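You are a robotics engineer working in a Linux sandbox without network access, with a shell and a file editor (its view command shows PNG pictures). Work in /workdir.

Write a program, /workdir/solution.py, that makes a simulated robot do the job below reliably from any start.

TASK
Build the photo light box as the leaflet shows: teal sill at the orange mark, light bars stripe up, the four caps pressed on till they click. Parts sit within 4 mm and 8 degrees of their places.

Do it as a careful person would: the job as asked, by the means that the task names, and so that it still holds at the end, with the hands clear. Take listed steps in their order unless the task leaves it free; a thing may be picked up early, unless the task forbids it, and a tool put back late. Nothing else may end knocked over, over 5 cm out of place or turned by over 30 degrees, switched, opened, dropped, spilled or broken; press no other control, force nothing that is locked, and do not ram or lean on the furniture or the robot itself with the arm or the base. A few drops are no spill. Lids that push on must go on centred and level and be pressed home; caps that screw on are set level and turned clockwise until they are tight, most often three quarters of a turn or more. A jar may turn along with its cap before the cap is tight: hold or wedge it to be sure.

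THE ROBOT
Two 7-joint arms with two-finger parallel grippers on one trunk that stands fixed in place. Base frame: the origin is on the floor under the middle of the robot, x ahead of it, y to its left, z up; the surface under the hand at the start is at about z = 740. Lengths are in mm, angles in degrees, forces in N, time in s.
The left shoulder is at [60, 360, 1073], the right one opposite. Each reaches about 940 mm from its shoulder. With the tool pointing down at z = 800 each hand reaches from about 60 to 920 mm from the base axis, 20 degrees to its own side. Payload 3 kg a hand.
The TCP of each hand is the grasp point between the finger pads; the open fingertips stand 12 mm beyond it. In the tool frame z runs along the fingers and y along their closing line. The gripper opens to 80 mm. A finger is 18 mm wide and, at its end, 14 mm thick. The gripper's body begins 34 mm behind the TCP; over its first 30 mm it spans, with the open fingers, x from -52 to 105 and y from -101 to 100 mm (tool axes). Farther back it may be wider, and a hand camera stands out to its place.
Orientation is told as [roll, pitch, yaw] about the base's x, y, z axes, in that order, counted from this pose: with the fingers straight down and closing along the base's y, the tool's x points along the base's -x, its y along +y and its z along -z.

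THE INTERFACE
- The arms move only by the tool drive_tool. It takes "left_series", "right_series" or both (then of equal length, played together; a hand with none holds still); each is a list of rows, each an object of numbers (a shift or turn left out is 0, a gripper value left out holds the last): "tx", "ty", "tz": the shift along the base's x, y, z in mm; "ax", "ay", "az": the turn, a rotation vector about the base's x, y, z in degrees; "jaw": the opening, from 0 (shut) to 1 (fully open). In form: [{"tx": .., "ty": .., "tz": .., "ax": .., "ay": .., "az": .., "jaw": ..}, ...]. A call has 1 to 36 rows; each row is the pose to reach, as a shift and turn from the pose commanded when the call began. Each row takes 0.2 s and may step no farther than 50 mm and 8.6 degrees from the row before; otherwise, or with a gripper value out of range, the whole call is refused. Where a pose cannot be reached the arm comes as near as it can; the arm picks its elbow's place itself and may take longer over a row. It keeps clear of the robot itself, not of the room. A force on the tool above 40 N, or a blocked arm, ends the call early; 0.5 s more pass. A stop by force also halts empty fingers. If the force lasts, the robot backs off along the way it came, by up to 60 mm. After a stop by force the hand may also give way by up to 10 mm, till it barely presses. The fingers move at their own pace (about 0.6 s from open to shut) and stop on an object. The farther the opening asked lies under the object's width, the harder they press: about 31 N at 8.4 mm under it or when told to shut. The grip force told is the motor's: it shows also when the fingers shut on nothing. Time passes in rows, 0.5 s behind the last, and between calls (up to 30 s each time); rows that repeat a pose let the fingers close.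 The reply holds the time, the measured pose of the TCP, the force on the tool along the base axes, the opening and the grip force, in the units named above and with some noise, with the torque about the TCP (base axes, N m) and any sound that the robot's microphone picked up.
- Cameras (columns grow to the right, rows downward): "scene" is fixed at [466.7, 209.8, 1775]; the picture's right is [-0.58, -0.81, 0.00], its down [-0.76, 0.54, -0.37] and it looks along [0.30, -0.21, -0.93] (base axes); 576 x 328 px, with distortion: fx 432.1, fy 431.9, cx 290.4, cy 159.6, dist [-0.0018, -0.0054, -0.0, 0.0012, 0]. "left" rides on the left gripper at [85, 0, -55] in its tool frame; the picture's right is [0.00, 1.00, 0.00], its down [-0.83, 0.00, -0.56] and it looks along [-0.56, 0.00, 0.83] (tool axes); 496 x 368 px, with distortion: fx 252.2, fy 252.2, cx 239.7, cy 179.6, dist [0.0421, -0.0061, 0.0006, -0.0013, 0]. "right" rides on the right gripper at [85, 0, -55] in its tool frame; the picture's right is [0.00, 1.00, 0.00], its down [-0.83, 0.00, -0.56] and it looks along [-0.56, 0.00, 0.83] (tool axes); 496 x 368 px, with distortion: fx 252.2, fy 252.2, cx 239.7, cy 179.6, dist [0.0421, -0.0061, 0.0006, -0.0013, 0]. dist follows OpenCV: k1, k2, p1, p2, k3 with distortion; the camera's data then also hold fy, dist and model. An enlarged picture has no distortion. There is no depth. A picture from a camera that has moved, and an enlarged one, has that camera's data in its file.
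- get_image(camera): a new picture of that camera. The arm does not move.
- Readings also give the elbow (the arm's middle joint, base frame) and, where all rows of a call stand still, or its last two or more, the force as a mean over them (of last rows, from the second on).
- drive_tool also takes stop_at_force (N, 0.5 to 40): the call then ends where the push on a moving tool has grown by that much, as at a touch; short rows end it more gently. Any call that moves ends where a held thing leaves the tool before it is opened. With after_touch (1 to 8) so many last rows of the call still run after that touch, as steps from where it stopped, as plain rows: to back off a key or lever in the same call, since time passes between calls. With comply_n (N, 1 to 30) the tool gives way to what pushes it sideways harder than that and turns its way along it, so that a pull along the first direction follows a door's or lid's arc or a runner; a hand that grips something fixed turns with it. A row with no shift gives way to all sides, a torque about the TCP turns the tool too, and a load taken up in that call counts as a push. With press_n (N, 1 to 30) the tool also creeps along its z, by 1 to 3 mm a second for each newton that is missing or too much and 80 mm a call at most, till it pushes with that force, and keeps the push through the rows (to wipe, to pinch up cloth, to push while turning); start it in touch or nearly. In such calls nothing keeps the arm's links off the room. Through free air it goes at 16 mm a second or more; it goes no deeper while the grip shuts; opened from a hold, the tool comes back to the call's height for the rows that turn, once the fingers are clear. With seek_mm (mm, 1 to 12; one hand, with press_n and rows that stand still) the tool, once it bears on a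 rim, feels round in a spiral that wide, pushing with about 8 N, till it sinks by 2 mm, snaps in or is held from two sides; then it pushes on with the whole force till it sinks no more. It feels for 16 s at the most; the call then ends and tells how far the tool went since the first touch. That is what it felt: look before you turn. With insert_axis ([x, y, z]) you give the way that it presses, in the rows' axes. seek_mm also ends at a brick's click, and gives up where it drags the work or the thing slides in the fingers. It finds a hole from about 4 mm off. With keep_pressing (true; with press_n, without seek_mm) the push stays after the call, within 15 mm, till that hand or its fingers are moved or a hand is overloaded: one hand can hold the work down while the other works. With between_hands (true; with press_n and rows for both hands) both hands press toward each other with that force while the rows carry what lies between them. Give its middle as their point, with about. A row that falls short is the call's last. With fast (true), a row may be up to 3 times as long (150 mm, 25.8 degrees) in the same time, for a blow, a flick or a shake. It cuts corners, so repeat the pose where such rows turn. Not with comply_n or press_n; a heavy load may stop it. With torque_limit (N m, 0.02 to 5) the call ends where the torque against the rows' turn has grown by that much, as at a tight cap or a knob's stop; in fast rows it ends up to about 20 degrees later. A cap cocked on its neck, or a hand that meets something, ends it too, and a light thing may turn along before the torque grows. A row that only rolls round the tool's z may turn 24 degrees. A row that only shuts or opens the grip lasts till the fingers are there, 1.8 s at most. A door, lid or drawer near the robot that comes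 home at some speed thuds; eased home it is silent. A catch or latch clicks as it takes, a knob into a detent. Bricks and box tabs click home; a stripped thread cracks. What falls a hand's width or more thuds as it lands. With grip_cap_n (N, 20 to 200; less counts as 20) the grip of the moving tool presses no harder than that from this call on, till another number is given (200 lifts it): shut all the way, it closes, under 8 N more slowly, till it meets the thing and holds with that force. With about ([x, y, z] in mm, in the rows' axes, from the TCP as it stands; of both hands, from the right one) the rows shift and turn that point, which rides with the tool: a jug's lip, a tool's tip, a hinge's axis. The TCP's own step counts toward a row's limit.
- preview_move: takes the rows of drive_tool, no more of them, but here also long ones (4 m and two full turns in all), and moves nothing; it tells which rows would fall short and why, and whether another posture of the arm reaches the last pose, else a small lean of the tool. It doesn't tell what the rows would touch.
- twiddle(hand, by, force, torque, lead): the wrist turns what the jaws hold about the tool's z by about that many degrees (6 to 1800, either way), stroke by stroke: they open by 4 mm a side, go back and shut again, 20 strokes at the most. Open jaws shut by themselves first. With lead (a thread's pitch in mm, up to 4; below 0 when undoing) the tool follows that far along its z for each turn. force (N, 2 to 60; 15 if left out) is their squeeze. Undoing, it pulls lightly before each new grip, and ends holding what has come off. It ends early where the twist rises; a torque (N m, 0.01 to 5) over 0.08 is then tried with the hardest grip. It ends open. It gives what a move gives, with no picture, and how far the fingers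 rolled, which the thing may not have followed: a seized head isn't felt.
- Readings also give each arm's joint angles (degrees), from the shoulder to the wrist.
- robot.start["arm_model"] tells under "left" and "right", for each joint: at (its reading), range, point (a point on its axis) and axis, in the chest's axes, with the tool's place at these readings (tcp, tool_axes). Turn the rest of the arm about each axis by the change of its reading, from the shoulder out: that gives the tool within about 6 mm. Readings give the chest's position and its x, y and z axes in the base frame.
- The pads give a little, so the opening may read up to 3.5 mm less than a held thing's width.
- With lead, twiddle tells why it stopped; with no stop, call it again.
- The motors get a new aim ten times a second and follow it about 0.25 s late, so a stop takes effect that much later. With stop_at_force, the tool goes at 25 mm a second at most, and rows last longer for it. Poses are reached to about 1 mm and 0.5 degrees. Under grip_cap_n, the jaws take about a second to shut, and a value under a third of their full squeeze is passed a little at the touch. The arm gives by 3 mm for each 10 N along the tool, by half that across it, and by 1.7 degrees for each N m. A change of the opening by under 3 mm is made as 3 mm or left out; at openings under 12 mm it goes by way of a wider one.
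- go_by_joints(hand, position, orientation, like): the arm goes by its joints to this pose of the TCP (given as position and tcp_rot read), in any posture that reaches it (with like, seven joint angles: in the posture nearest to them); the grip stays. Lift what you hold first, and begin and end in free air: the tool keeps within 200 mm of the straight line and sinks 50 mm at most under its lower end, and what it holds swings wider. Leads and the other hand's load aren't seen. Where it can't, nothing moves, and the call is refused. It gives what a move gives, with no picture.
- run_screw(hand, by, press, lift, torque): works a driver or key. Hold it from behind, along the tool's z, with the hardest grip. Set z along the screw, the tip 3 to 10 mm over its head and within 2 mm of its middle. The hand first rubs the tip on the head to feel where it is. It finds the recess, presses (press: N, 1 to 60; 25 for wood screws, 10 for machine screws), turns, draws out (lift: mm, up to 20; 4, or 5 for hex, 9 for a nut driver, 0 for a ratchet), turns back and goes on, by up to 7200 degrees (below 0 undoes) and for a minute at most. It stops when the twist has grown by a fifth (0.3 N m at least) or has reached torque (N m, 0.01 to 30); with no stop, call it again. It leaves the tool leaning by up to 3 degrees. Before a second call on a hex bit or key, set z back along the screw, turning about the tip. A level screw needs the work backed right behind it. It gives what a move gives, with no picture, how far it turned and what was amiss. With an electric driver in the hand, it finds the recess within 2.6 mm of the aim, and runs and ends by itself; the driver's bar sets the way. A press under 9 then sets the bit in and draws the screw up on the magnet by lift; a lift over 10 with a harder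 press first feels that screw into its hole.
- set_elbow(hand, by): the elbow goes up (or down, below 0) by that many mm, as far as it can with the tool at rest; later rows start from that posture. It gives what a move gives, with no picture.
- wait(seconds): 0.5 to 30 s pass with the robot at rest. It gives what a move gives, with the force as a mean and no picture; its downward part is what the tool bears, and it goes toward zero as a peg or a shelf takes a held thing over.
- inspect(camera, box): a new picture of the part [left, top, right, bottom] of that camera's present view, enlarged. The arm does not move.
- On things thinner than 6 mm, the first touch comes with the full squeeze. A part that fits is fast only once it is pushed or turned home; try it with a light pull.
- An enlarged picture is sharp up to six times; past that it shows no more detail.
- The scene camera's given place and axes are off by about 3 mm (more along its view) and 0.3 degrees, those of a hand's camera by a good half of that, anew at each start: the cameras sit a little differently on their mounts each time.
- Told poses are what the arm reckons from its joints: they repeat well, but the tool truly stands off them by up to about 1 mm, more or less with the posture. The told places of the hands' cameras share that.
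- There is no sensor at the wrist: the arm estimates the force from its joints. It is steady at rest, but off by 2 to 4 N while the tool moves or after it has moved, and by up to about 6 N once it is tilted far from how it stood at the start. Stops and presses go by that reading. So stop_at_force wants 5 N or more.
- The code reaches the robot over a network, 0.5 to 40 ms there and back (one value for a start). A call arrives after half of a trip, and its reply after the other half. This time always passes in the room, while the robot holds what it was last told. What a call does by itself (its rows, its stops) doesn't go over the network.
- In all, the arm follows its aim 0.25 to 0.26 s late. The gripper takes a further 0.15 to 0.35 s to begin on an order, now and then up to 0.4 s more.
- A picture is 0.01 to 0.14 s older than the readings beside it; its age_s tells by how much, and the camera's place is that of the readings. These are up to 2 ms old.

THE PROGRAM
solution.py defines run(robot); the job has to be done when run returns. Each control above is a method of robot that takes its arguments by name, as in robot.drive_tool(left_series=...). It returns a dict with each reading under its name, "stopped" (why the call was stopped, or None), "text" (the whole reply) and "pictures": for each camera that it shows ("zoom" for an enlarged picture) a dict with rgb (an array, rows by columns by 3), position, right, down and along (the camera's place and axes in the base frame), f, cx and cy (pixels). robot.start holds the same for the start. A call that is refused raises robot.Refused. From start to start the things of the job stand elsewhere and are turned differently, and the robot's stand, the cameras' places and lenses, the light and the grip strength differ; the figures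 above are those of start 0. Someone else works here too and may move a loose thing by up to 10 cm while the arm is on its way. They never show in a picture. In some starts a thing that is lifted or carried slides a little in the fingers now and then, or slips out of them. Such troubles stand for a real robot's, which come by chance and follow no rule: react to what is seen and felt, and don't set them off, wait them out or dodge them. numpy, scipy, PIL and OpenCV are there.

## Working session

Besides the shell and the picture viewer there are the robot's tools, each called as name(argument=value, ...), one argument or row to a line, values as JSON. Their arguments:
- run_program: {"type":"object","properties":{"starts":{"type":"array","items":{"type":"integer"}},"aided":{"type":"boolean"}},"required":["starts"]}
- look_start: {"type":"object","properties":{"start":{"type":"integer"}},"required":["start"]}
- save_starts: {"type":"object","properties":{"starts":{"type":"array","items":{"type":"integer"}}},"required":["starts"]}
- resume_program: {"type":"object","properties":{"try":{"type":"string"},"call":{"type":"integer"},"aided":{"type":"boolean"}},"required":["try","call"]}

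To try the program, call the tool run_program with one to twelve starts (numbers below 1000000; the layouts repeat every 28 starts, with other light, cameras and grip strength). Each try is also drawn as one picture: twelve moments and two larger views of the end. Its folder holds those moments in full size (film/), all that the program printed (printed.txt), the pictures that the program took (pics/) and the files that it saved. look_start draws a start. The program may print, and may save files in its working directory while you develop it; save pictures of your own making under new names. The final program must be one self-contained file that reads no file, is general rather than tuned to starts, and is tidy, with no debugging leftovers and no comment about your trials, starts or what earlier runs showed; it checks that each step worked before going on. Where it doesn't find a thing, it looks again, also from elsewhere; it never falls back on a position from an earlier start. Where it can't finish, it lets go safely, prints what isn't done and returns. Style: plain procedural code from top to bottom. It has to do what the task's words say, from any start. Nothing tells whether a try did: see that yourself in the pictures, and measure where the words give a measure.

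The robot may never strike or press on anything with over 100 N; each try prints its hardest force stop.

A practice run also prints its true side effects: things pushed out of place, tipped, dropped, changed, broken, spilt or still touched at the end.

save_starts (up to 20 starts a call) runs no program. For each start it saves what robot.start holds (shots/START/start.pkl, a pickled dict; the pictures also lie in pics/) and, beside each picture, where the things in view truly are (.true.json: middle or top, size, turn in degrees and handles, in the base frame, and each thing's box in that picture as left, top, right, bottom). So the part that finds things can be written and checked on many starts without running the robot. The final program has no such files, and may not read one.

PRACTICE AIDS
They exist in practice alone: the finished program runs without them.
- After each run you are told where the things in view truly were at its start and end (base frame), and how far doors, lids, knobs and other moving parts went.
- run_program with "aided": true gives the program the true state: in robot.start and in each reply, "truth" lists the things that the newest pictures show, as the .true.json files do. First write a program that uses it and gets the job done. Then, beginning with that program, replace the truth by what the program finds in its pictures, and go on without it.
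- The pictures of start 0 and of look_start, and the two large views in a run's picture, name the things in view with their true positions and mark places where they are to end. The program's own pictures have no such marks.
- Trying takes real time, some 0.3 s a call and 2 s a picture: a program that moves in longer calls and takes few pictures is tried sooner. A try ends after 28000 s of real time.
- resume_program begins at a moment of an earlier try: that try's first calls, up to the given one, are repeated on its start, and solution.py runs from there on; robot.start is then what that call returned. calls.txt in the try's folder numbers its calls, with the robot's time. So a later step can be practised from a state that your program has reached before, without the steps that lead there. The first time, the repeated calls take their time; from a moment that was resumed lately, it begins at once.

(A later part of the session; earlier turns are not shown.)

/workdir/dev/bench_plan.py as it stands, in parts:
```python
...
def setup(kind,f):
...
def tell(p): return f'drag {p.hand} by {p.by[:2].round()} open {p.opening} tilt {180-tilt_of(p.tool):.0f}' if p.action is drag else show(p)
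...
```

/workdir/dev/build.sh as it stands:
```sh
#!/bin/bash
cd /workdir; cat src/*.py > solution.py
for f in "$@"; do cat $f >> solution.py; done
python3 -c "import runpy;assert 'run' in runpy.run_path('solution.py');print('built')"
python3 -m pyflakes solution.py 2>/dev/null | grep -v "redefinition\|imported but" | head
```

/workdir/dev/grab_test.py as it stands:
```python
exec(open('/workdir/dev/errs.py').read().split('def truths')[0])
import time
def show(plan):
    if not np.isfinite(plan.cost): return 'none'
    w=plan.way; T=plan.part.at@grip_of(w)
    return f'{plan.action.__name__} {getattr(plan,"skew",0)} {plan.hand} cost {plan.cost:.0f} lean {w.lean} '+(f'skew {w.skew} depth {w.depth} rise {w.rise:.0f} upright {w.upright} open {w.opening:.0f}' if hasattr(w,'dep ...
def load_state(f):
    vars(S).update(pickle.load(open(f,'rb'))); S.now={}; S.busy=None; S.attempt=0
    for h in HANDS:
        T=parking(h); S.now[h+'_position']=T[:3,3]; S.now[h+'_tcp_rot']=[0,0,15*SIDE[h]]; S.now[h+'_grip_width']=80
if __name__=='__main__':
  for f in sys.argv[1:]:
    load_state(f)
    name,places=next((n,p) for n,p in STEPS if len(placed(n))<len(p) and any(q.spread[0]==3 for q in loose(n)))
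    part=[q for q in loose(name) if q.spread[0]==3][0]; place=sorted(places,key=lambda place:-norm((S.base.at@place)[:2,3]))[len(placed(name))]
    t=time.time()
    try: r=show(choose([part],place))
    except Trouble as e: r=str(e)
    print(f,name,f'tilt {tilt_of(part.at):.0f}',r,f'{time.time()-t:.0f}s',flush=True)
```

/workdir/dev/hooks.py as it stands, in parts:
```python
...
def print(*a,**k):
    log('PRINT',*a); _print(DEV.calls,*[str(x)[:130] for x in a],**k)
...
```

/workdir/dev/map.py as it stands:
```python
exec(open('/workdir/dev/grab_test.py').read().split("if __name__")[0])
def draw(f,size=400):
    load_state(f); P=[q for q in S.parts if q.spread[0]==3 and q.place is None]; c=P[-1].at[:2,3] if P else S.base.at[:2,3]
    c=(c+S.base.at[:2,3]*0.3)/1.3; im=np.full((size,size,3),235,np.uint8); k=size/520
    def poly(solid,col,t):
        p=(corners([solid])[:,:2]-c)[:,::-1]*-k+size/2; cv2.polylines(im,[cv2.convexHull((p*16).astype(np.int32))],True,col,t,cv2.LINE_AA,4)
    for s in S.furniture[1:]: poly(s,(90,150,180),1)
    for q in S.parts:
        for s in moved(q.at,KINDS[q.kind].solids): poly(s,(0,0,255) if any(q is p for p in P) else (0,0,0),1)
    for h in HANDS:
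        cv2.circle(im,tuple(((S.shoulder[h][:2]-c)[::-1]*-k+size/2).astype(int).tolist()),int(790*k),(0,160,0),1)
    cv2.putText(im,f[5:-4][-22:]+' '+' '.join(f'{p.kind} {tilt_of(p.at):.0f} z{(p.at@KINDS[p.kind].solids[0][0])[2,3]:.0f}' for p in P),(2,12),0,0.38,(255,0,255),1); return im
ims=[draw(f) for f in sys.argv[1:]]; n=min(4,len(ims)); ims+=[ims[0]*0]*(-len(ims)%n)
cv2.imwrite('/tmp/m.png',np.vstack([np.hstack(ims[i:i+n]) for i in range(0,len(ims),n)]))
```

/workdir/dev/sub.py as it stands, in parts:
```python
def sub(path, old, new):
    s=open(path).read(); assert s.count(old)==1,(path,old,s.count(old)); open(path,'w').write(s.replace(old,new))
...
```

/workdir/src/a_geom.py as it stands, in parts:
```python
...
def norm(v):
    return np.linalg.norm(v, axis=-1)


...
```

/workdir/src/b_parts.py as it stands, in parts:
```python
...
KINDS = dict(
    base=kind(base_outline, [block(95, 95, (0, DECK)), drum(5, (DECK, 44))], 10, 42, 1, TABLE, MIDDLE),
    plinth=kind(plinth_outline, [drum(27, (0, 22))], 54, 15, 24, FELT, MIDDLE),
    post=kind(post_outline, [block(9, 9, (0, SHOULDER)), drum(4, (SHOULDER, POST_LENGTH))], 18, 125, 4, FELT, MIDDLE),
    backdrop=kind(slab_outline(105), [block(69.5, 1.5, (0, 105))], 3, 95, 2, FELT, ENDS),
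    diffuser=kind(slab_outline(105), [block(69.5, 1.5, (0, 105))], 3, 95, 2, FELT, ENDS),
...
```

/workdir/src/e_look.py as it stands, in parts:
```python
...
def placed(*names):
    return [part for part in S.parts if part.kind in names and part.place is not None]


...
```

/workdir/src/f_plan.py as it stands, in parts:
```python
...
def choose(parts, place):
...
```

```bash
cd /workdir && cat src/e_look.py
```

```text
# ---------------------------------------------------------------- looking

MOUNT = pose((85, 0, -55), (0, -33.82, 0)) @ spun(90)       # a hand's camera in the tool frame
FINGER_EDGES = np.vstack([rows for s in SIGNS for rows in (
    line((9, s * 9.45, -4.5), (9, s * 9.45, 7.5), 12), line((9, s * 3, 9.5), (9, s * 9.5, 9.5), 6),
    line((-9, s * 3, -5.6), (-9, s * 9, -5.6), 6), line((9, s * 3, -5.6), (9, s * 9, -5.6), 6))])
ON_TABLE = np.array([1.0, 1, 0, 0, 0, 1])


def as_view(shot):
    eye = pose(shot["position"])
    eye[:3, :3] = Rotation.from_matrix(np.c_[shot["right"], shot["down"], shot["along"]]).as_matrix()
    return dict(image=shot["rgb"].astype(np.float32), eye=eye, f=shot["f"], cx=shot["cx"], cy=shot["cy"],
                dist=shot.get("dist"))


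def foreseen(hand, T):
    """The view that the hand's camera has at that tool pose."""
    return dict(S.lens[hand], eye=T @ S.mount[hand])


def cover(hand, T, subjects):
    """All that may hide the subjects from the hand's camera at that tool pose."""
    load = [] if any(part is S.held for part in subjects) else carried(hand)
    return S.holders + part_solids(subjects) + moved(T, finger_solids(opening(hand)) + load)


def picture(hand, subjects, points=None, margin=0.0):
    """A new picture of some parts, enlarged as far as these points and a margin about them allow."""
    view = foreseen(hand, tool(hand))
    size = np.array(view["image"].shape[1::-1])
    low, high = np.zeros(2), size * 1.0
    if points is not None:
        pixels = project(view, points)
        border = margin * view["f"] / norm(points - view["eye"][:3, 3])[:, None]
        low, high = np.clip((pixels - border).min(0), 0, size), np.clip((pixels + border).max(0), 0, size)
    half = size / 2 * np.clip(((high - low) / size).max(), 1 / 6, 1)
    if half[0] > 0.45 * size[0]:
        view = as_view(act("get_image", camera=hand)["pictures"][hand])
    else:
        middle = np.clip((low + high) / 2, half, size - half)
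        box = [int(v) for v in np.r_[middle - half, middle + half].round()]
        view = as_view(act("inspect", camera=hand, box=box)["pictures"]["zoom"])
    T = view["eye"] @ inv(MOUNT)
    T[:3, 3] = S.now[hand + "_position"]
    return dict(view, tool=T, eye=T @ S.mount[hand], opening=opening(hand), cover=cover(hand, T, subjects))


def corners(solids, grow=0.0):
    signs = np.array([(i, j, k) for i in SIGNS for j in SIGNS for k in SIGNS])
    return np.vstack([put(at, signs * (half + grow)) for at, half, _ in solids])


def viewpoint(hand, near, points, subjects, slab=None, shun=None):
    """A tool pose near the given one and turned alike, from which most of the points are to be seen.

    slab: the pose of a thin plate that must not be seen edge on; shun: a pose to keep well aside from.
    """
    steps = (0, -30, 30, -60, 60, -100, 100)
    shifts = np.array([(x, y, z) for x in steps for y in steps for z in (0, 25, 50, 90)], float)
    shifts = shifts[np.argsort(norm(shifts), kind="stable")]
    poses = np.array([pose(s + S.attempt % 3 * np.array([-8, 8, 12])) @ near for s in shifts])
    usable = in_reach(hand, poses, 2) & (clearance(hand, poses, opening(hand), carried(hand)) > 10)
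    if slab is not None:
        usable &= np.abs((inv(slab) @ poses @ S.mount[hand])[:, 1, 3]) > 25
    if shun is not None:
        ray = unit(points.mean(0) - (shun @ S.mount[hand])[:3, 3])
        usable &= norm(np.cross(poses[:, :3, 3] - shun[:3, 3], ray)) > 55
    best, most = None, -np.inf
    for T, length in zip(poses[usable], norm(shifts[usable])):
        if 1 - length / 400 < most:
            break
        view = foreseen(hand, T)
        seen = inside(view, project(view, points), 18)
        seen[seen] = ~hidden(view["eye"][:3, 3], points[seen], cover(hand, T, subjects), 1.5)
        if seen.mean() - length / 400 > most:
            best, most = T, seen.mean() - length / 400
    if best is None:
        raise Trouble(f"the {hand} hand has no place to look from")
    return best


def nearest_hand(point):
    return min(S.hands, key=lambda hand: norm(point - S.shoulder[hand]))


def heading(hand, point):
    return np.degrees(np.arctan2(*(point - S.shoulder[hand])[1::-1]))


def overlook(point, turn, back=110, height=340):
    """Takes a hand, turned by that much, to where it sees the table about a point from well above."""
    hand = S.busy if S.held else nearest_hand(point)
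    facing = flat(point * (1, 1, 0), heading(hand, point) - turn * SIDE[hand])
    travel(hand, drawn_in(hand, facing @ pose((-back, 0, TABLE + height)) @ DOWN))
    if opening(hand) < 75 and not S.held:
        set_opening(hand, 80)
    rest()
    return hand


# ---------------------------------------------------------------- finding the things

def grain(light):
    """How much the brightness varies even along the direction in which it varies least, as it does on felt."""
    gx, gy = (cv2.Sobel(np.log(light + 0.05), -1, a, 1 - a) for a in (0, 1))
    xx, yy, xy = (cv2.GaussianBlur(term, (0, 0), 2) for term in (gx * gx, gy * gy, gx * gy))
    return np.sqrt(np.maximum(xx + yy - np.hypot(xx - yy, 2 * xy), 0))


def colour_mask(view, name, gain=1.0):
    """Where the picture has the colour of that kind of part; a gain over 1 makes up for glare."""
    image = cv2.GaussianBlur(view["image"], (0, 0), 0.7)
    bright = image[image.min(2) >= np.percentile(image.min(2), 97)].mean(0)
    hue, strength, light = cv2.split(cv2.cvtColor(image * (bright.mean() / bright).astype(np.float32) / 255,
                                                  cv2.COLOR_RGB2HSV))
    light, strength = light / (bright.mean() / 255), gain * strength
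    if name == "slate":
        bluish, rough = (hue > 180) & (hue < 270) & (strength > 0.08) & (light < 0.7), grain(light)
        return (bluish & (rough < 0.55 * np.median(np.r_[rough[bluish], np.full(8000, 0.2)]))).astype(np.uint8)
    return dict(base=(hue > 12) & (hue < 36) & (strength > 0.64) & (light > 0.45),
                rail=(hue > 188) & (hue < 232) & (strength > 0.36) & (light > 0.6 - 0.45 * (strength - 0.36)),
                bar=(hue > 43) & (hue < 70) & (strength > 0.42) & (light > 0.45),
                backdrop=(light < 0.33) & (hue > 150), diffuser=(strength < 0.14) & (light > 0.58),
                sill=(hue > 160) & (hue < 192) & (strength > 0.45),
                cap=(((hue < 9) & (strength > 0.45)) | ((hue > 338) & (strength > 0.27))) & (light > 0.2),
                plinth=(hue > 212) & (hue < 250) & (strength > 0.4) & (light < 0.65),
                roof=(strength < 0.14) & (light > 0.66))[name].astype(np.uint8)


def on_plane(view, pixels, z):
    lens = np.array([[view["f"], 0, view["cx"]], [0, view["f"], view["cy"]], [0, 0, 1]])
    dist = None if view["dist"] is None else np.array(view["dist"], float)
    rays = cv2.undistortPoints(np.array(pixels, float).reshape(-1, 1, 2), lens, dist)[:, 0]
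    rays = np.c_[rays, np.ones(len(rays))] @ view["eye"][:3, :3].T
    return view["eye"][:3, 3] + rays * ((z - view["eye"][2, 3]) / np.minimum(rays[:, 2:], -1e-3))


# The patch of colour that gives a part away: its height on the part and the ranges of its length and width.
PATCHES = dict(base=(DECK, (85, 120), (3, 45)), rail=(8, (150, 195), (14, 42)), bar=(10, (66, 95), (2, 14)),
               sill=(20, (115, 170), (1, 50)), cap=(9, (12, 36), (9, 27)), plinth=(22, (36, 68), (32, 60)),
               roof=(8, (150, 190), (108, 145)))
TILTS = dict(plinth=15, roof=3)         # how such a part leans where it lies over a tray's edge


def patches(view, name):
    """Rough poses for the parts of a kind, from the patches of their colour."""
    height, lengths, widths = PATCHES[name]
    found = []
    for gain in (1, 1.2, 1.45, 1.75, 0.85):
        for contour in cv2.findContours(colour_mask(view, name, gain), cv2.RETR_LIST, cv2.CHAIN_APPROX_NONE)[0]:
            if len(contour) < 10:
                continue
            points = on_plane(view, contour, KINDS[name].rest + height)[:, :2]
            middle, (length, width), yaw = cv2.minAreaRect(points.astype(np.float32))
            if width > length:
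                length, width, yaw = width, length, yaw + 90
            at = flat((*middle, KINDS[name].rest), yaw)
            poses = [at @ flat((0, s * (87 + width / 2), 0), s * 90) for s in SIGNS] if name == "base" else [at]
            if lengths[0] < length < lengths[1] and widths[0] < width < widths[1]:
                found += [T for T in poses if all(norm((T - other)[:3, 3]) > 6 for other in found)]
    return found


def marked(view, at):
    """Whether the base, if it stands at that pose, is more orange where its mark should be than beside it."""
    pixels = project(view, put(at, [[(x, y, DECK) for y in range(-45, 46, 5)] for x in (-91, -83)]))
    warmth = sample(view["image"], pixels) @ (1, 0, -1)
    return np.median((warmth[0] - warmth[1]) * inside(view, pixels[0], 1)) > 15


def box_outline(eye):
    """The edges of the base and of all that has been put on it."""
    pieces = [(KINDS[part.kind], part.place) for part in placed(*KINDS)] + [(KINDS["base"], np.eye(4))]
    return (np.vstack([about(piece.outline, inv(at))(eye)[0] for piece, at in pieces]),
            [solid for piece, at in pieces for solid in moved(at, piece.solids)])


def sightings(hand, view, name):
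    """The poses at which the picture shows parts of a kind, the clearest first."""
    found, outline = [], box_outline if name == "base" else KINDS[name].outline
    for guess in patches(view, name):
        if hidden(view["eye"][:3, 3], guess[None, :3, 3], S.leaflet, 0)[0]:
            continue
        close = picture(hand, S.parts, corners(moved(guess, KINDS[name].solids)), 15)
        top = pose(PATCHES[name][0] * UP)
        search = np.array([8, 8, 0, 0, 0, 4 * (KINDS[name].turns < 24)])
        at, support = fit([close], outline, guess, search + (0, 0, 2, 0, 0, 0), search)
        for yaw in range(0, 360, 45) if name in TILTS and support < 0.82 else ():
            tilted = guess @ top @ pose(-2 * UP, put(spun(yaw), (TILTS[name], 0, 0))) @ inv(top)
            search = np.array([5, 5, 2, TILTS[name] / 3, TILTS[name] / 3, search[5]])
            other, better = fit([close], outline, tilted, search, search, top)
            if better > support:
                at, support = other, better
        if support > 0.5 and (name != "base" or marked(close, at)):
            found.append((support, at))
    found = [at for _, at in sorted(found, key=lambda f: -f[0])]
    return [at for k, at in enumerate(found) if all(norm((at - other)[:2, 3]) > 12 for other in found[:k])]


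def tray_outline(name):
    (x0, x1), (y0, y1) = TRAYS[name]["x"], TRAYS[name]["y"]
    return fixed([rectangle((x1 - x0) / 2 - 6, (y1 - y0) / 2 - 6, 0, (40, 40), 6, ((x0 + x1) / 2, (y0 + y1) / 2))])


def find_tray(hand, view, name):
    """A tray's pose, from the two parts in its first rests and from its rim."""
    beams = sorted(sightings(hand, view, name)[:2], key=lambda at: norm(at[:2, 3]))
    guesses = []
    for at in beams:
        at = flat((*at[:2, 3], FELT), yaw_of(at) + 90)
        at = at if at[:2, 0] @ at[:2, 3] > 0 else at @ spun(180)
        guesses += [at @ pose((-x, -y, 0)) for _, x, y in TRAYS[name]["holds"][:2]]
    agreed = [a for a in guesses[:2] for b in guesses[2:] if norm(a[:3, 3] - b[:3, 3]) < 12]
    fits = [fit([view], tray_outline(name), guess, 2 * ON_TABLE, 3 * ON_TABLE) for guess in agreed or guesses]
    tray, support = max(fits, key=lambda f: f[1], default=(None, 0))
    return tray if agreed or support > 0.55 else None


def add_part(name, at, lost=False):
    """Enters a part; its spread tells how far it may lie from where it is thought to be."""
    tilt, height = dict(plinth=(6, 3), roof=(3, 3)).get(name, (0.2, 0.4))
    spread = (6, 4, 0.4, 4.5, 0.2, 1.5) if name in SLABS else (6, 6, height, tilt, tilt, 1.5 * (KINDS[name].turns < 24))
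    part = SimpleNamespace(kind=name, at=at, origin=at, spread=np.array(spread), lost=lost, in_hand=None, place=None)
    S.parts.append(part)
    return part


def add_tray(name, tray):
    """Enters a tray, its holders and the parts to be expected in them."""
    S.trays[name] = tray
    S.furniture += moved(tray, [block(TRAYS[name]["x"], TRAYS[name]["y"], (-8, 0.5))])
    for held, x, y in TRAYS[name]["holds"]:
        at = tray @ flat((x, y, 0), 90)
        S.holders += moved(at, holder_solids(held))
        S.furniture += moved(at, holder_solids(held))
        add_part(held, raised(at, KINDS[held].rest - FELT + S.base.at[2, 3] - TABLE))


def missing(part):
    part.lost = True
    return Trouble(f"the {part.kind} is not where it was")


def placed(*names):
    return [part for part in S.parts if part.kind in names and part.place is not None]


def loose(name):
    return [part for part in S.parts if part.kind == name and part.place is None]


def tray_middle(name):
    return put(S.trays[name], (np.mean(TRAYS[name]["x"]), np.mean(TRAYS[name]["y"]), 0))


def survey():
    """Finds the base and the two trays, and from them where the leaflet stands."""
    for bearing in (20, -20, 50, -50, 0, 35, -35, 70, -70):
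        hand = overlook(put(flat((0, 0, TABLE), bearing), (760, 0, 0)), 25 * S.attempt)
        view = picture(hand, S.parts)
        for name in TRAYS:
            tray = None if name in S.trays else find_tray(hand, view, name)
            if tray is not None:
                S.trays[name] = tray
        for at in sightings(hand, view, "base")[:1] if S.base is None else ():
            S.base = add_part("base", at)
        if S.base and len(S.trays) == 2:
            break
    else:
        raise Trouble("the base and the two trays were not all found")
    forward = unit(sum(tray[:3, 0] for tray in S.trays.values()))
    S.bench = flat((0, 0, TABLE), np.degrees(np.arctan2(forward[1], forward[0])))
    rims = put(inv(S.bench), corners([solid for name, tray in S.trays.items() for solid in moved(
        tray, [block(TRAYS[name]["x"], TRAYS[name]["y"], 0)])]))
    S.front, S.back = rims[:, 0].min(), rims[:, 0].max()
    for edge, s in zip((rims[:, 1].min(), rims[:, 1].max()), SIGNS):       # what stands beside the trays is unknown
        S.furniture += moved(S.bench, [block((S.front, S.back), (edge + 170 * s, edge + 400 * s), (0, 290))])
    leaflet = S.bench @ pose((S.back + 10, 0, 0), (0, 28, 0))
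    S.furniture += moved(leaflet, [block((0, 100), 900, (0, 340))])
    S.leaflet = moved(leaflet, [block((50, 100), 900, (0, 340))])
    S.hands = [hand for hand in HANDS if norm((S.base.at[:3, 3] - S.shoulder[hand])[:2]) < 900
               or any(hand == nearest_hand(tray_middle(name)) for name in TRAYS)]


def take_stock(name):
    """Looks at a tray once more, for its exact place and for the parts that lie loose on it."""
    wanted = TRAYS[name]["loose"]
    for turn in (0, 90, 45):
        hand = overlook(tray_middle(name), turn)
        view = picture(hand, S.parts)
        if not loose(name):
            tray = find_tray(hand, view, name)
            add_tray(name, S.trays[name] if tray is None else tray)
        for lying, count in wanted.items():
            for at in sightings(hand, view, lying) if len(loose(lying)) < count else ():
                if len(loose(lying)) < count and all(norm(part.at[:2, 3] - at[:2, 3]) > 14 for part in loose(lying)):
                    add_part(lying, at if lying in TILTS else flat((*at[:2, 3], S.base.at[2, 3] + 8), yaw_of(at)))
        if all(len(loose(lying)) == count for lying, count in wanted.items()):
            return
    for lying, count in wanted.items():
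        while len(loose(lying)) < count:
            add_part(lying, pose(tray_middle(name)), lost=True)


def calibrate(hand):
    """Finds how the hand's camera sits, from its own fingers and from the base seen from three sides."""
    looks = []
    for turn in (160, 80, 0):
        facing = flat(S.base.at[:3, 3], heading(hand, S.base.at[:3, 3]) - turn * SIDE[hand])
        travel(hand, drawn_in(hand, facing @ pose((-35, 0, 255)) @ DOWN))
        set_opening(hand, 80)
        view = picture(hand, [S.base], corners(moved(S.base.at, [block(95, 95, (DECK, DECK))])), 6)
        at, support = fit([view], KINDS["base"].outline, S.base.at, (8, 8, 6, 0.5, 0.5, 3), (10, 10, 5, 0, 0, 2))
        if support < 0.5 or any(norm(at[:2, 3] - T[:2, 3]) > 16 for _, _, T in looks):
            raise missing(S.base)
        looks.append((view, KINDS["base"].outline, at))
    rows = FINGER_EDGES + np.sign(FINGER_EDGES) * (0, opening(hand) / 2, 0, 0, 0, 0)
    views = [dict(picture(hand, [], put(tool(hand), rows[s * rows[:, 1] > 0, :3]), 8), cover=[]) for s in SIGNS]
    at, support = fit(views, fixed([rows]), views[0]["tool"], (4, 4, 4, 0.4, 0.4, 0.4), (5, 5, 5, 0, 0, 0))
    looks += [(view, fixed([rows]), at) for view in views if support > 0.4]
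    matches = []
    for index, (view, outline, at) in enumerate(looks):
        points = edge_points(view, outline, at)
        offset, clear = nearest_edges(points, 0.4)
        matches.append((view, points["rows"], points["pixels"] + offset[:, None] * points["across"], points["across"],
                        np.sqrt(clear) / max(points["scale"] / 4, 1), index < 3))

    def misfit(x):
        base = flat((*looks[2][2][:2, 3], TABLE), yaw_of(looks[2][2])) @ pose(x[6:9], x[9:12])
        errors = [x / np.r_[3, 3, 3, 0.3, 0.3, 0.3, 9, 9, 1.5, 0.2, 0.2, 3, np.full(9, 0.2)]]
        for index, (view, rows, pixels, across, weight, on_base) in enumerate(matches):
            at = pose(x[12 + 3 * index:15 + 3 * index]) @ base if on_base else view["tool"]
            seen = project(dict(view, eye=view["tool"] @ MOUNT @ pose(x[:3], x[3:6])), put(at, rows[:, :3]))
            error = dot(seen - pixels, across)[:, 0] * weight
            errors.append(error / np.sqrt(1 + np.abs(error)))
        return np.concatenate(errors), base

    x = least_squares(lambda x: misfit(x)[0], np.zeros(21)).x
    S.mount[hand] = MOUNT @ pose(x[:3], x[3:6])
    base = misfit(x)[1]
    S.base.at = flat(base[:3, 3], yaw_of(base))
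```

```bash
cd /workdir && dev/build.sh && OMP_NUM_THREADS=1 python3 dev/map.py runs/055_start252/state_457.pkl runs/055_start253/state_319.pkl runs/055_start253/state_246.pkl runs/052_start215/state_264.pkl; ls runs | grep "052\|021"; head -5 dev/errs.py
```

```text
built
021_start0
021_start1
021_start10
021_start2
021_start3
021_start5
021_start6
021_start8
052_start210
052_start211
052_start212
052_start213
052_start214
052_start215
import sys,glob,pickle,re,ast,numpy as np
sys.path.insert(0,'/workdir')
exec(''.join(open(f).read() for f in sorted(glob.glob('/workdir/src/*.py'))))
np.set_printoptions(precision=1,suppress=True,linewidth=200)
NAME=dict(base='light box base',plinth='show plinth',post='grooved post',backdrop='backdrop panel',diffuser='diffuser panel',sill='front sill',rail='side rail',bar='light bar',cap='corner cap',roof='diffuser roof')
```

View /tmp/m.png

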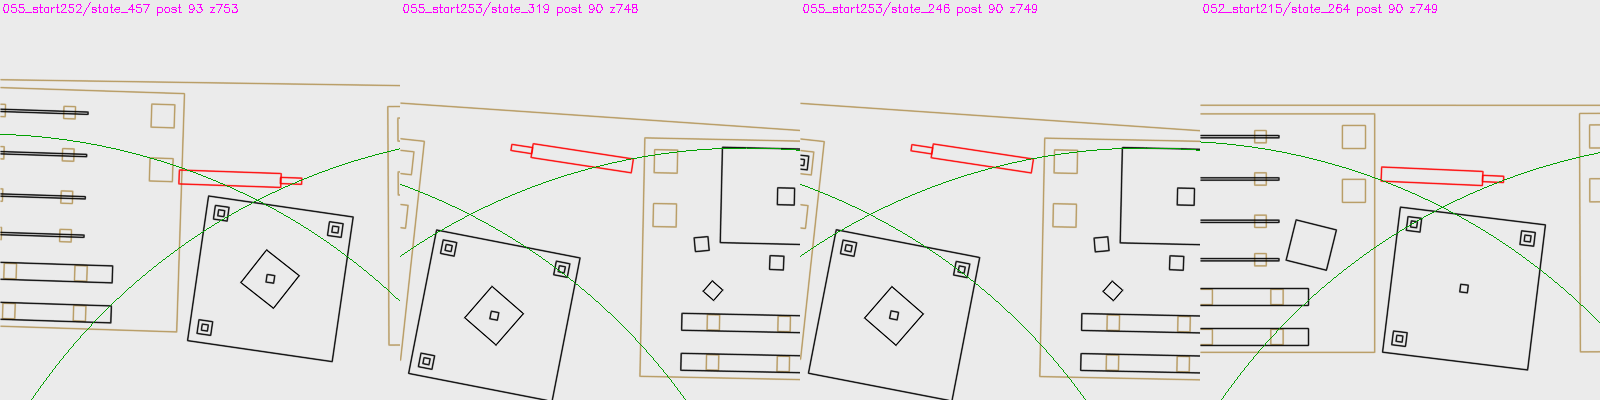

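```bash
cd /workdir && cat > dev/clear_test.py <<'EOF'
exec(open('/workdir/dev/bench_plan.py').read().split("if __name__")[0])
for f in sys.argv[1:]:
    part,place=setup('post',f)
    posts=sorted(placed('post'),key=lambda p:norm((p.at-part.at@KINDS['post'].solids[0][0])[:2,3]))
    for k in range(len(posts)+1):
        for p in posts[:k]: p.lost=True
        t=time.time()
        try: r=tell(choose([part],place))
        except Trouble as e: r='STUCK'
        print(f,k,r,f'{time.time()-t:.0f}s',flush=True)
EOF
OMP_NUM_THREADS=1 python3 dev/clear_test.py runs/055_start252/state_457.pkl runs/055_start253/state_319.pkl runs/052_start215/state_264.pkl > o1.txt & 
cd /workdir; OMP_NUM_THREADS=1 timeout 550 python3 dev/bench_plan.py post > o2.txt; wait; cat o1.txt o2.txt
```

```text
021_start0/state_817.pkl post tilt 90 [781.  10. 749.] fetch -40 left cost 95 lean 80  tooltilt 170 2s
021_start0/state_858.pkl post tilt 0 [752. -10. 838.] fetch 0 left cost 0 lean -10  tooltilt 10 0s
021_start1/state_142.pkl post tilt 0 [716.  33. 812.] fetch 0 left cost 0 lean 0  tooltilt 0 0s
021_start1/state_211.pkl post tilt 0 [ 699. -151.  806.] fetch 0 right cost 0 lean 0  tooltilt 0 0s
021_start1/state_432.pkl post tilt 90 [649. 106. 758.] fetch 0 left cost 8 lean 65  tooltilt 155 1s
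021_start1/state_548.pkl post tilt 103 [743. 104. 773.] fetch 0 left cost 42 lean 90  tooltilt 89 1s
021_start2/state_205.pkl post tilt 90 [ 826. -148.  749.] fetch 20 right cost 49 lean -90  tooltilt 88 4s
021_start3/state_315.pkl post tilt 0 [ 741. -157.  808.] fetch 0 right cost 0 lean 0  tooltilt 0 0s
021_start3/state_380.pkl post tilt 90 [ 772. -155.  749.] fetch 0 right cost 39 lean 90  tooltilt 180 2s
021_start3/state_464.pkl post tilt 90 [681.  97. 757.] fetch 0 left cost 9 lean 65  tooltilt 89 1s
021_start3/state_507.pkl post tilt 0 [724. 101. 814.] fetch 0 left cost 0 lean 0  tooltilt 0 0s
021_start5/state_494.pkl post tilt 90 [683. 531. 781.] fetch 0 left cost 41 lean -90  tooltilt 90 2s
021_start6/state_582.pkl post tilt 0 [783.  68. 811.] fetch 0 left cost 0 lean -10  tooltilt 10 0s
021_start6/state_673.pkl post tilt 1 [894. 138. 812.] fetch 0 left cost 3 lean -30  tooltilt 30 0s
021_start6/state_774.pkl post tilt 0 [ 876. -188.  814.] fetch 0 right cost 1 lean -20  tooltilt 20 0s
021_start8/state_152.pkl post tilt 0 [ 817. -201.  814.] fetch 0 right cost 0 lean 0  tooltilt 0 0s
021_start8/state_250.pkl post tilt 0 [ 887. -198.  814.] fetch 0 right cost 1 lean -20  tooltilt 20 0s
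021_start8/state_315.pkl post tilt 90 [825.  32. 749.] STUCK 2s
029_start58/state_220.pkl post tilt 0 [698.  25. 806.] fetch 0 left cost 0 lean 0  tooltilt 0 0s
029_start62/state_212.pkl post tilt 0 [894. 137. 814.] fetch 0 left cost 2 lean -30  tooltilt 30 0s
029_start63/state_284.pkl post tilt 0 [829.  73. 814.] fetch 0 left cost 1 lean -20  tooltilt 20 0s
029_start64/state_147.pkl post tilt 0 [ 773. -103.  806.] fetch 0 right cost 0 lean 0  tooltilt 0 0s
029_start64/state_279.pkl post tilt 0 [888. 132. 814.] fetch 0 left cost 2 lean -30  tooltilt 30 0s
029_start64/state_318.pkl post tilt 0 [889. 131. 814.] fetch 0 left cost 2 lean -30  tooltilt 30 0s
029_start65/state_214.pkl post tilt 0 [ 818. -197.  805.] fetch 0 right cost 0 lean 0  tooltilt 0 0s
029_start65/state_281.pkl post tilt 0 [781.  49. 814.] fetch 0 left cost 0 lean -10  tooltilt 10 0s
029_start65/state_347.pkl post tilt 0 [879.  73. 814.] fetch 0 left cost 3 lean -30  tooltilt 30 0s
029_start66/state_171.pkl post tilt 0 [ 768. -163.  813.] fetch 0 right cost 0 lean 0  tooltilt 0 0s
029_start66/state_285.pkl post tilt 0 [569. -68. 812.] fetch 0 right cost 0 lean 0  tooltilt 0 0s
029_start68/state_195.pkl post tilt 0 [840. 195. 814.] fetch 0 left cost 0 lean -10  tooltilt 10 0s
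029_start68/state_346.pkl post tilt 90 [839. 100. 749.] fetch 40 left cost 71 lean 80  tooltilt 170 1s
029_start68/state_389.pkl post tilt 90 [650. 217. 757.] fetch 0 left cost 8 lean 65  tooltilt 89 0s
031_start75/state_142.pkl post tilt 45 [758.  47. 795.] fetch 0 right cost 0 lean 0  tooltilt 45 0s
031_start75/state_182.pkl post tilt 0 [ 785. -204.  813.] fetch 0 right cost 0 lean 0  tooltilt 0 0s
036_start122/state_189.pkl post tilt 0 [843. 195. 814.] fetch 0 left cost 0 lean -10  tooltilt 10 0s
052_start215/state_231.pkl post tilt 90 [804.  14. 749.] STUCK 9s
054_start243/state_169.pkl post tilt 0 [785. 118. 814.] fetch 0 left cost 0 lean 0  tooltilt 0 0s
055_start252/state_174.pkl post tilt 93 [790.  36. 753.] fetch -20 left cost 46 lean 90  tooltilt 3 2s
055_start252/state_230.pkl post tilt 0 [ 784. -199.  814.] fetch 0 right cost 0 lean 0  tooltilt 0 0s
055_start252/state_360.pkl post tilt 0 [ 771. -134.  806.] fetch 0 right cost 0 lean 0  tooltilt 0 0s
055_start253/state_246.pkl post tilt 90 [ 835. -146.  749.] fetch 40 right cost 78 lean -90  tooltilt 89 2s
055_start254/state_256.pkl post tilt 0 [802.  76. 814.] fetch 0 left cost 0 lean -10  tooltilt 10 0s
055_start254/state_339.pkl post tilt 0 [872.  81. 814.] fetch 0 left cost 3 lean -30  tooltilt 30 0s
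055_start255/state_208.pkl post tilt 94 [ 817. -174.  754.] fetch 0 right cost 39 lean -90  tooltilt 89 2s
055_start255/state_435.pkl post tilt 0 [873.  82. 814.] fetch 0 left cost 3 lean -30  tooltilt 30 0s
055_start256/state_244.pkl post tilt 0 [787.  77. 814.] fetch 0 left cost 0 lean -10  tooltilt 10 0sTraceback (most recent call last):
  File "/workdir/dev/clear_test.py", line 1, in <module>
    exec(open('/workdir/dev/bench_plan.py').read().split("if __name__")[0])
    ~~~~^^^^^^^^^^^^^^^^^^^^^^^^^^^^^^^^^^^^^^^^^^^^^^^^^^^^^^^^^^^^^^^^^^^
  File "<string>", line 1
    exec(open('/workdir/dev/grab_test.py').read().split("
                                                        ^
SyntaxError: unterminated string literal (detected at line 1)
```

```bash
cd /workdir && cat > dev/clear_test.py <<'EOF'
exec(open('/workdir/dev/bench_plan.py').read().rsplit("if __name__",1)[0])
for f in sys.argv[1:]:
    part,place=setup('post',f)
    posts=sorted(placed('post'),key=lambda p:norm((p.at-part.at@KINDS['post'].solids[0][0])[:2,3]))
    for k in range(len(posts)+1):
        for p in posts[:k]: p.lost=True
        t=time.time()
        try: r=tell(choose([part],place))
        except Trouble as e: r='STUCK'
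        print(f,k,r,f'{time.time()-t:.0f}s',flush=True)
EOF
OMP_NUM_THREADS=1 python3 dev/clear_test.py runs/055_start252/state_457.pkl runs/055_start253/state_319.pkl > o1.txt 2>&1 & 
cd /workdir; OMP_NUM_THREADS=1 python3 dev/clear_test.py runs/052_start215/state_264.pkl runs/052_start215/state_231.pkl runs/021_start8/state_315.pkl > o2.txt 2>&1; wait; cat o1.txt o2.txt;  grep -n "PRINT\|FORCED\|FOUND\|PLAN\|SHIFT\|DRAG\|checkpoint" runs/055_start252/log.txt | head -12
```

```text
runs/055_start252/state_457.pkl 0 STUCK 9s
runs/055_start252/state_457.pkl 1 drag left by [  -4. -120.] open 80 tilt 18 22s
runs/055_start252/state_457.pkl 2 drag left by [ -3. -80.] open 0 tilt 18 10s
runs/055_start252/state_457.pkl 3 fetch -20 left cost 46 lean 90  tooltilt 90 4s
runs/055_start253/state_319.pkl 0 STUCK 74s
runs/055_start253/state_319.pkl 1 drag right by [-44. -11.] open 0 tilt 18 17s
runs/055_start253/state_319.pkl 2 drag right by [-44. -11.] open 0 tilt 18 18s
runs/055_start253/state_319.pkl 3 fetch 40 right cost 73 lean -100  tooltilt 170 3s
runs/052_start215/state_264.pkl 0 STUCK 9s
runs/052_start215/state_264.pkl 1 drag left by [-19. -41.] open 0 tilt 18 6s
runs/052_start215/state_264.pkl 2 fetch 0 right cost 9 lean -55  tooltilt 89 2s
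runs/052_start215/state_264.pkl 3 fetch 0 right cost 9 lean -55  tooltilt 89 2s
runs/052_start215/state_231.pkl 0 STUCK 9s
runs/052_start215/state_231.pkl 1 drag left by [-19. -41.] open 0 tilt 18 6s
runs/052_start215/state_231.pkl 2 fetch 0 right cost 10 lean -55  tooltilt 90 2s
runs/052_start215/state_231.pkl 3 fetch 0 right cost 10 lean -55  tooltilt 90 2s
runs/021_start8/state_315.pkl 0 STUCK 2s
runs/021_start8/state_315.pkl 1 fetch 40 left cost 76 lean -60  tooltilt 90 2s
runs/021_start8/state_315.pkl 2 fetch 40 left cost 76 lean -60  tooltilt 90 2s
runs/021_start8/state_315.pkl 3 fetch 40 left cost 76 lean -60  tooltilt 90 2s
42:PLAN plinth left 1.4 10 [ 0.    0.   16.52] 0 0
55:== checkpoint plinth call 121 t 142.7
56:PLAN post left 0.3 -10 [  0.   0. 125.] 0 0
65:PRINT again 137 the post slipped out of the fingers
66:== checkpoint lost post call 140 t 167.1
187:FOUND post [789.87  21.97 752.63] tilt 93 163s ('err', array([-0.13, -1.03,  0.63]), 94)
188:== checkpoint found post call 174 t 220.7
189:PLAN post right 0.4 -10 [  0.   0. 125.] 0 0
197:FORCED DROP post 4 192
198:PRINT again 193 the post slipped out of the fingers
199:== checkpoint lost post call 196 t 280.4
312:FOUND post [ 784.21 -198.62  827.93] tilt 0 154s ('err', array([-0.79, -0.62,  0.93]), 0)
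```

```bash
cd /workdir && cat dev/sub.py && cat > /tmp/ed.py <<'EOF'
exec(open('/workdir/dev/sub.py').read())
EOF
cat dev/sum.sh
```

```text
def sub(path, old, new):
    s=open(path).read(); assert s.count(old)==1,(path,old,s.count(old)); open(path,'w').write(s.replace(old,new))
def cut(path, start, end, new):
    s=open(path).read(); a=s.index(start); b=s.index(end,a) if end else len(s); open(path,'w').write(s[:a]+new+s[b:])
#!/bin/bash
for d in /workdir/runs/$1_*; do echo "== $(basename $d)"; grep -E "PRINT|MISS|FOUND|FORCED|SHIFT|DRAG|GRAB|SALVAGED|HANDOVER|handed|took|Traceback|Error|passed its limit" $d/log.txt | sed -e 's/PRINT //' -e 's/Trying again: //' -e 's/array//g' | grep -v "slipped out" | cut -c1-150 | uniq -c | sed 's/^ *1 //'; done
```

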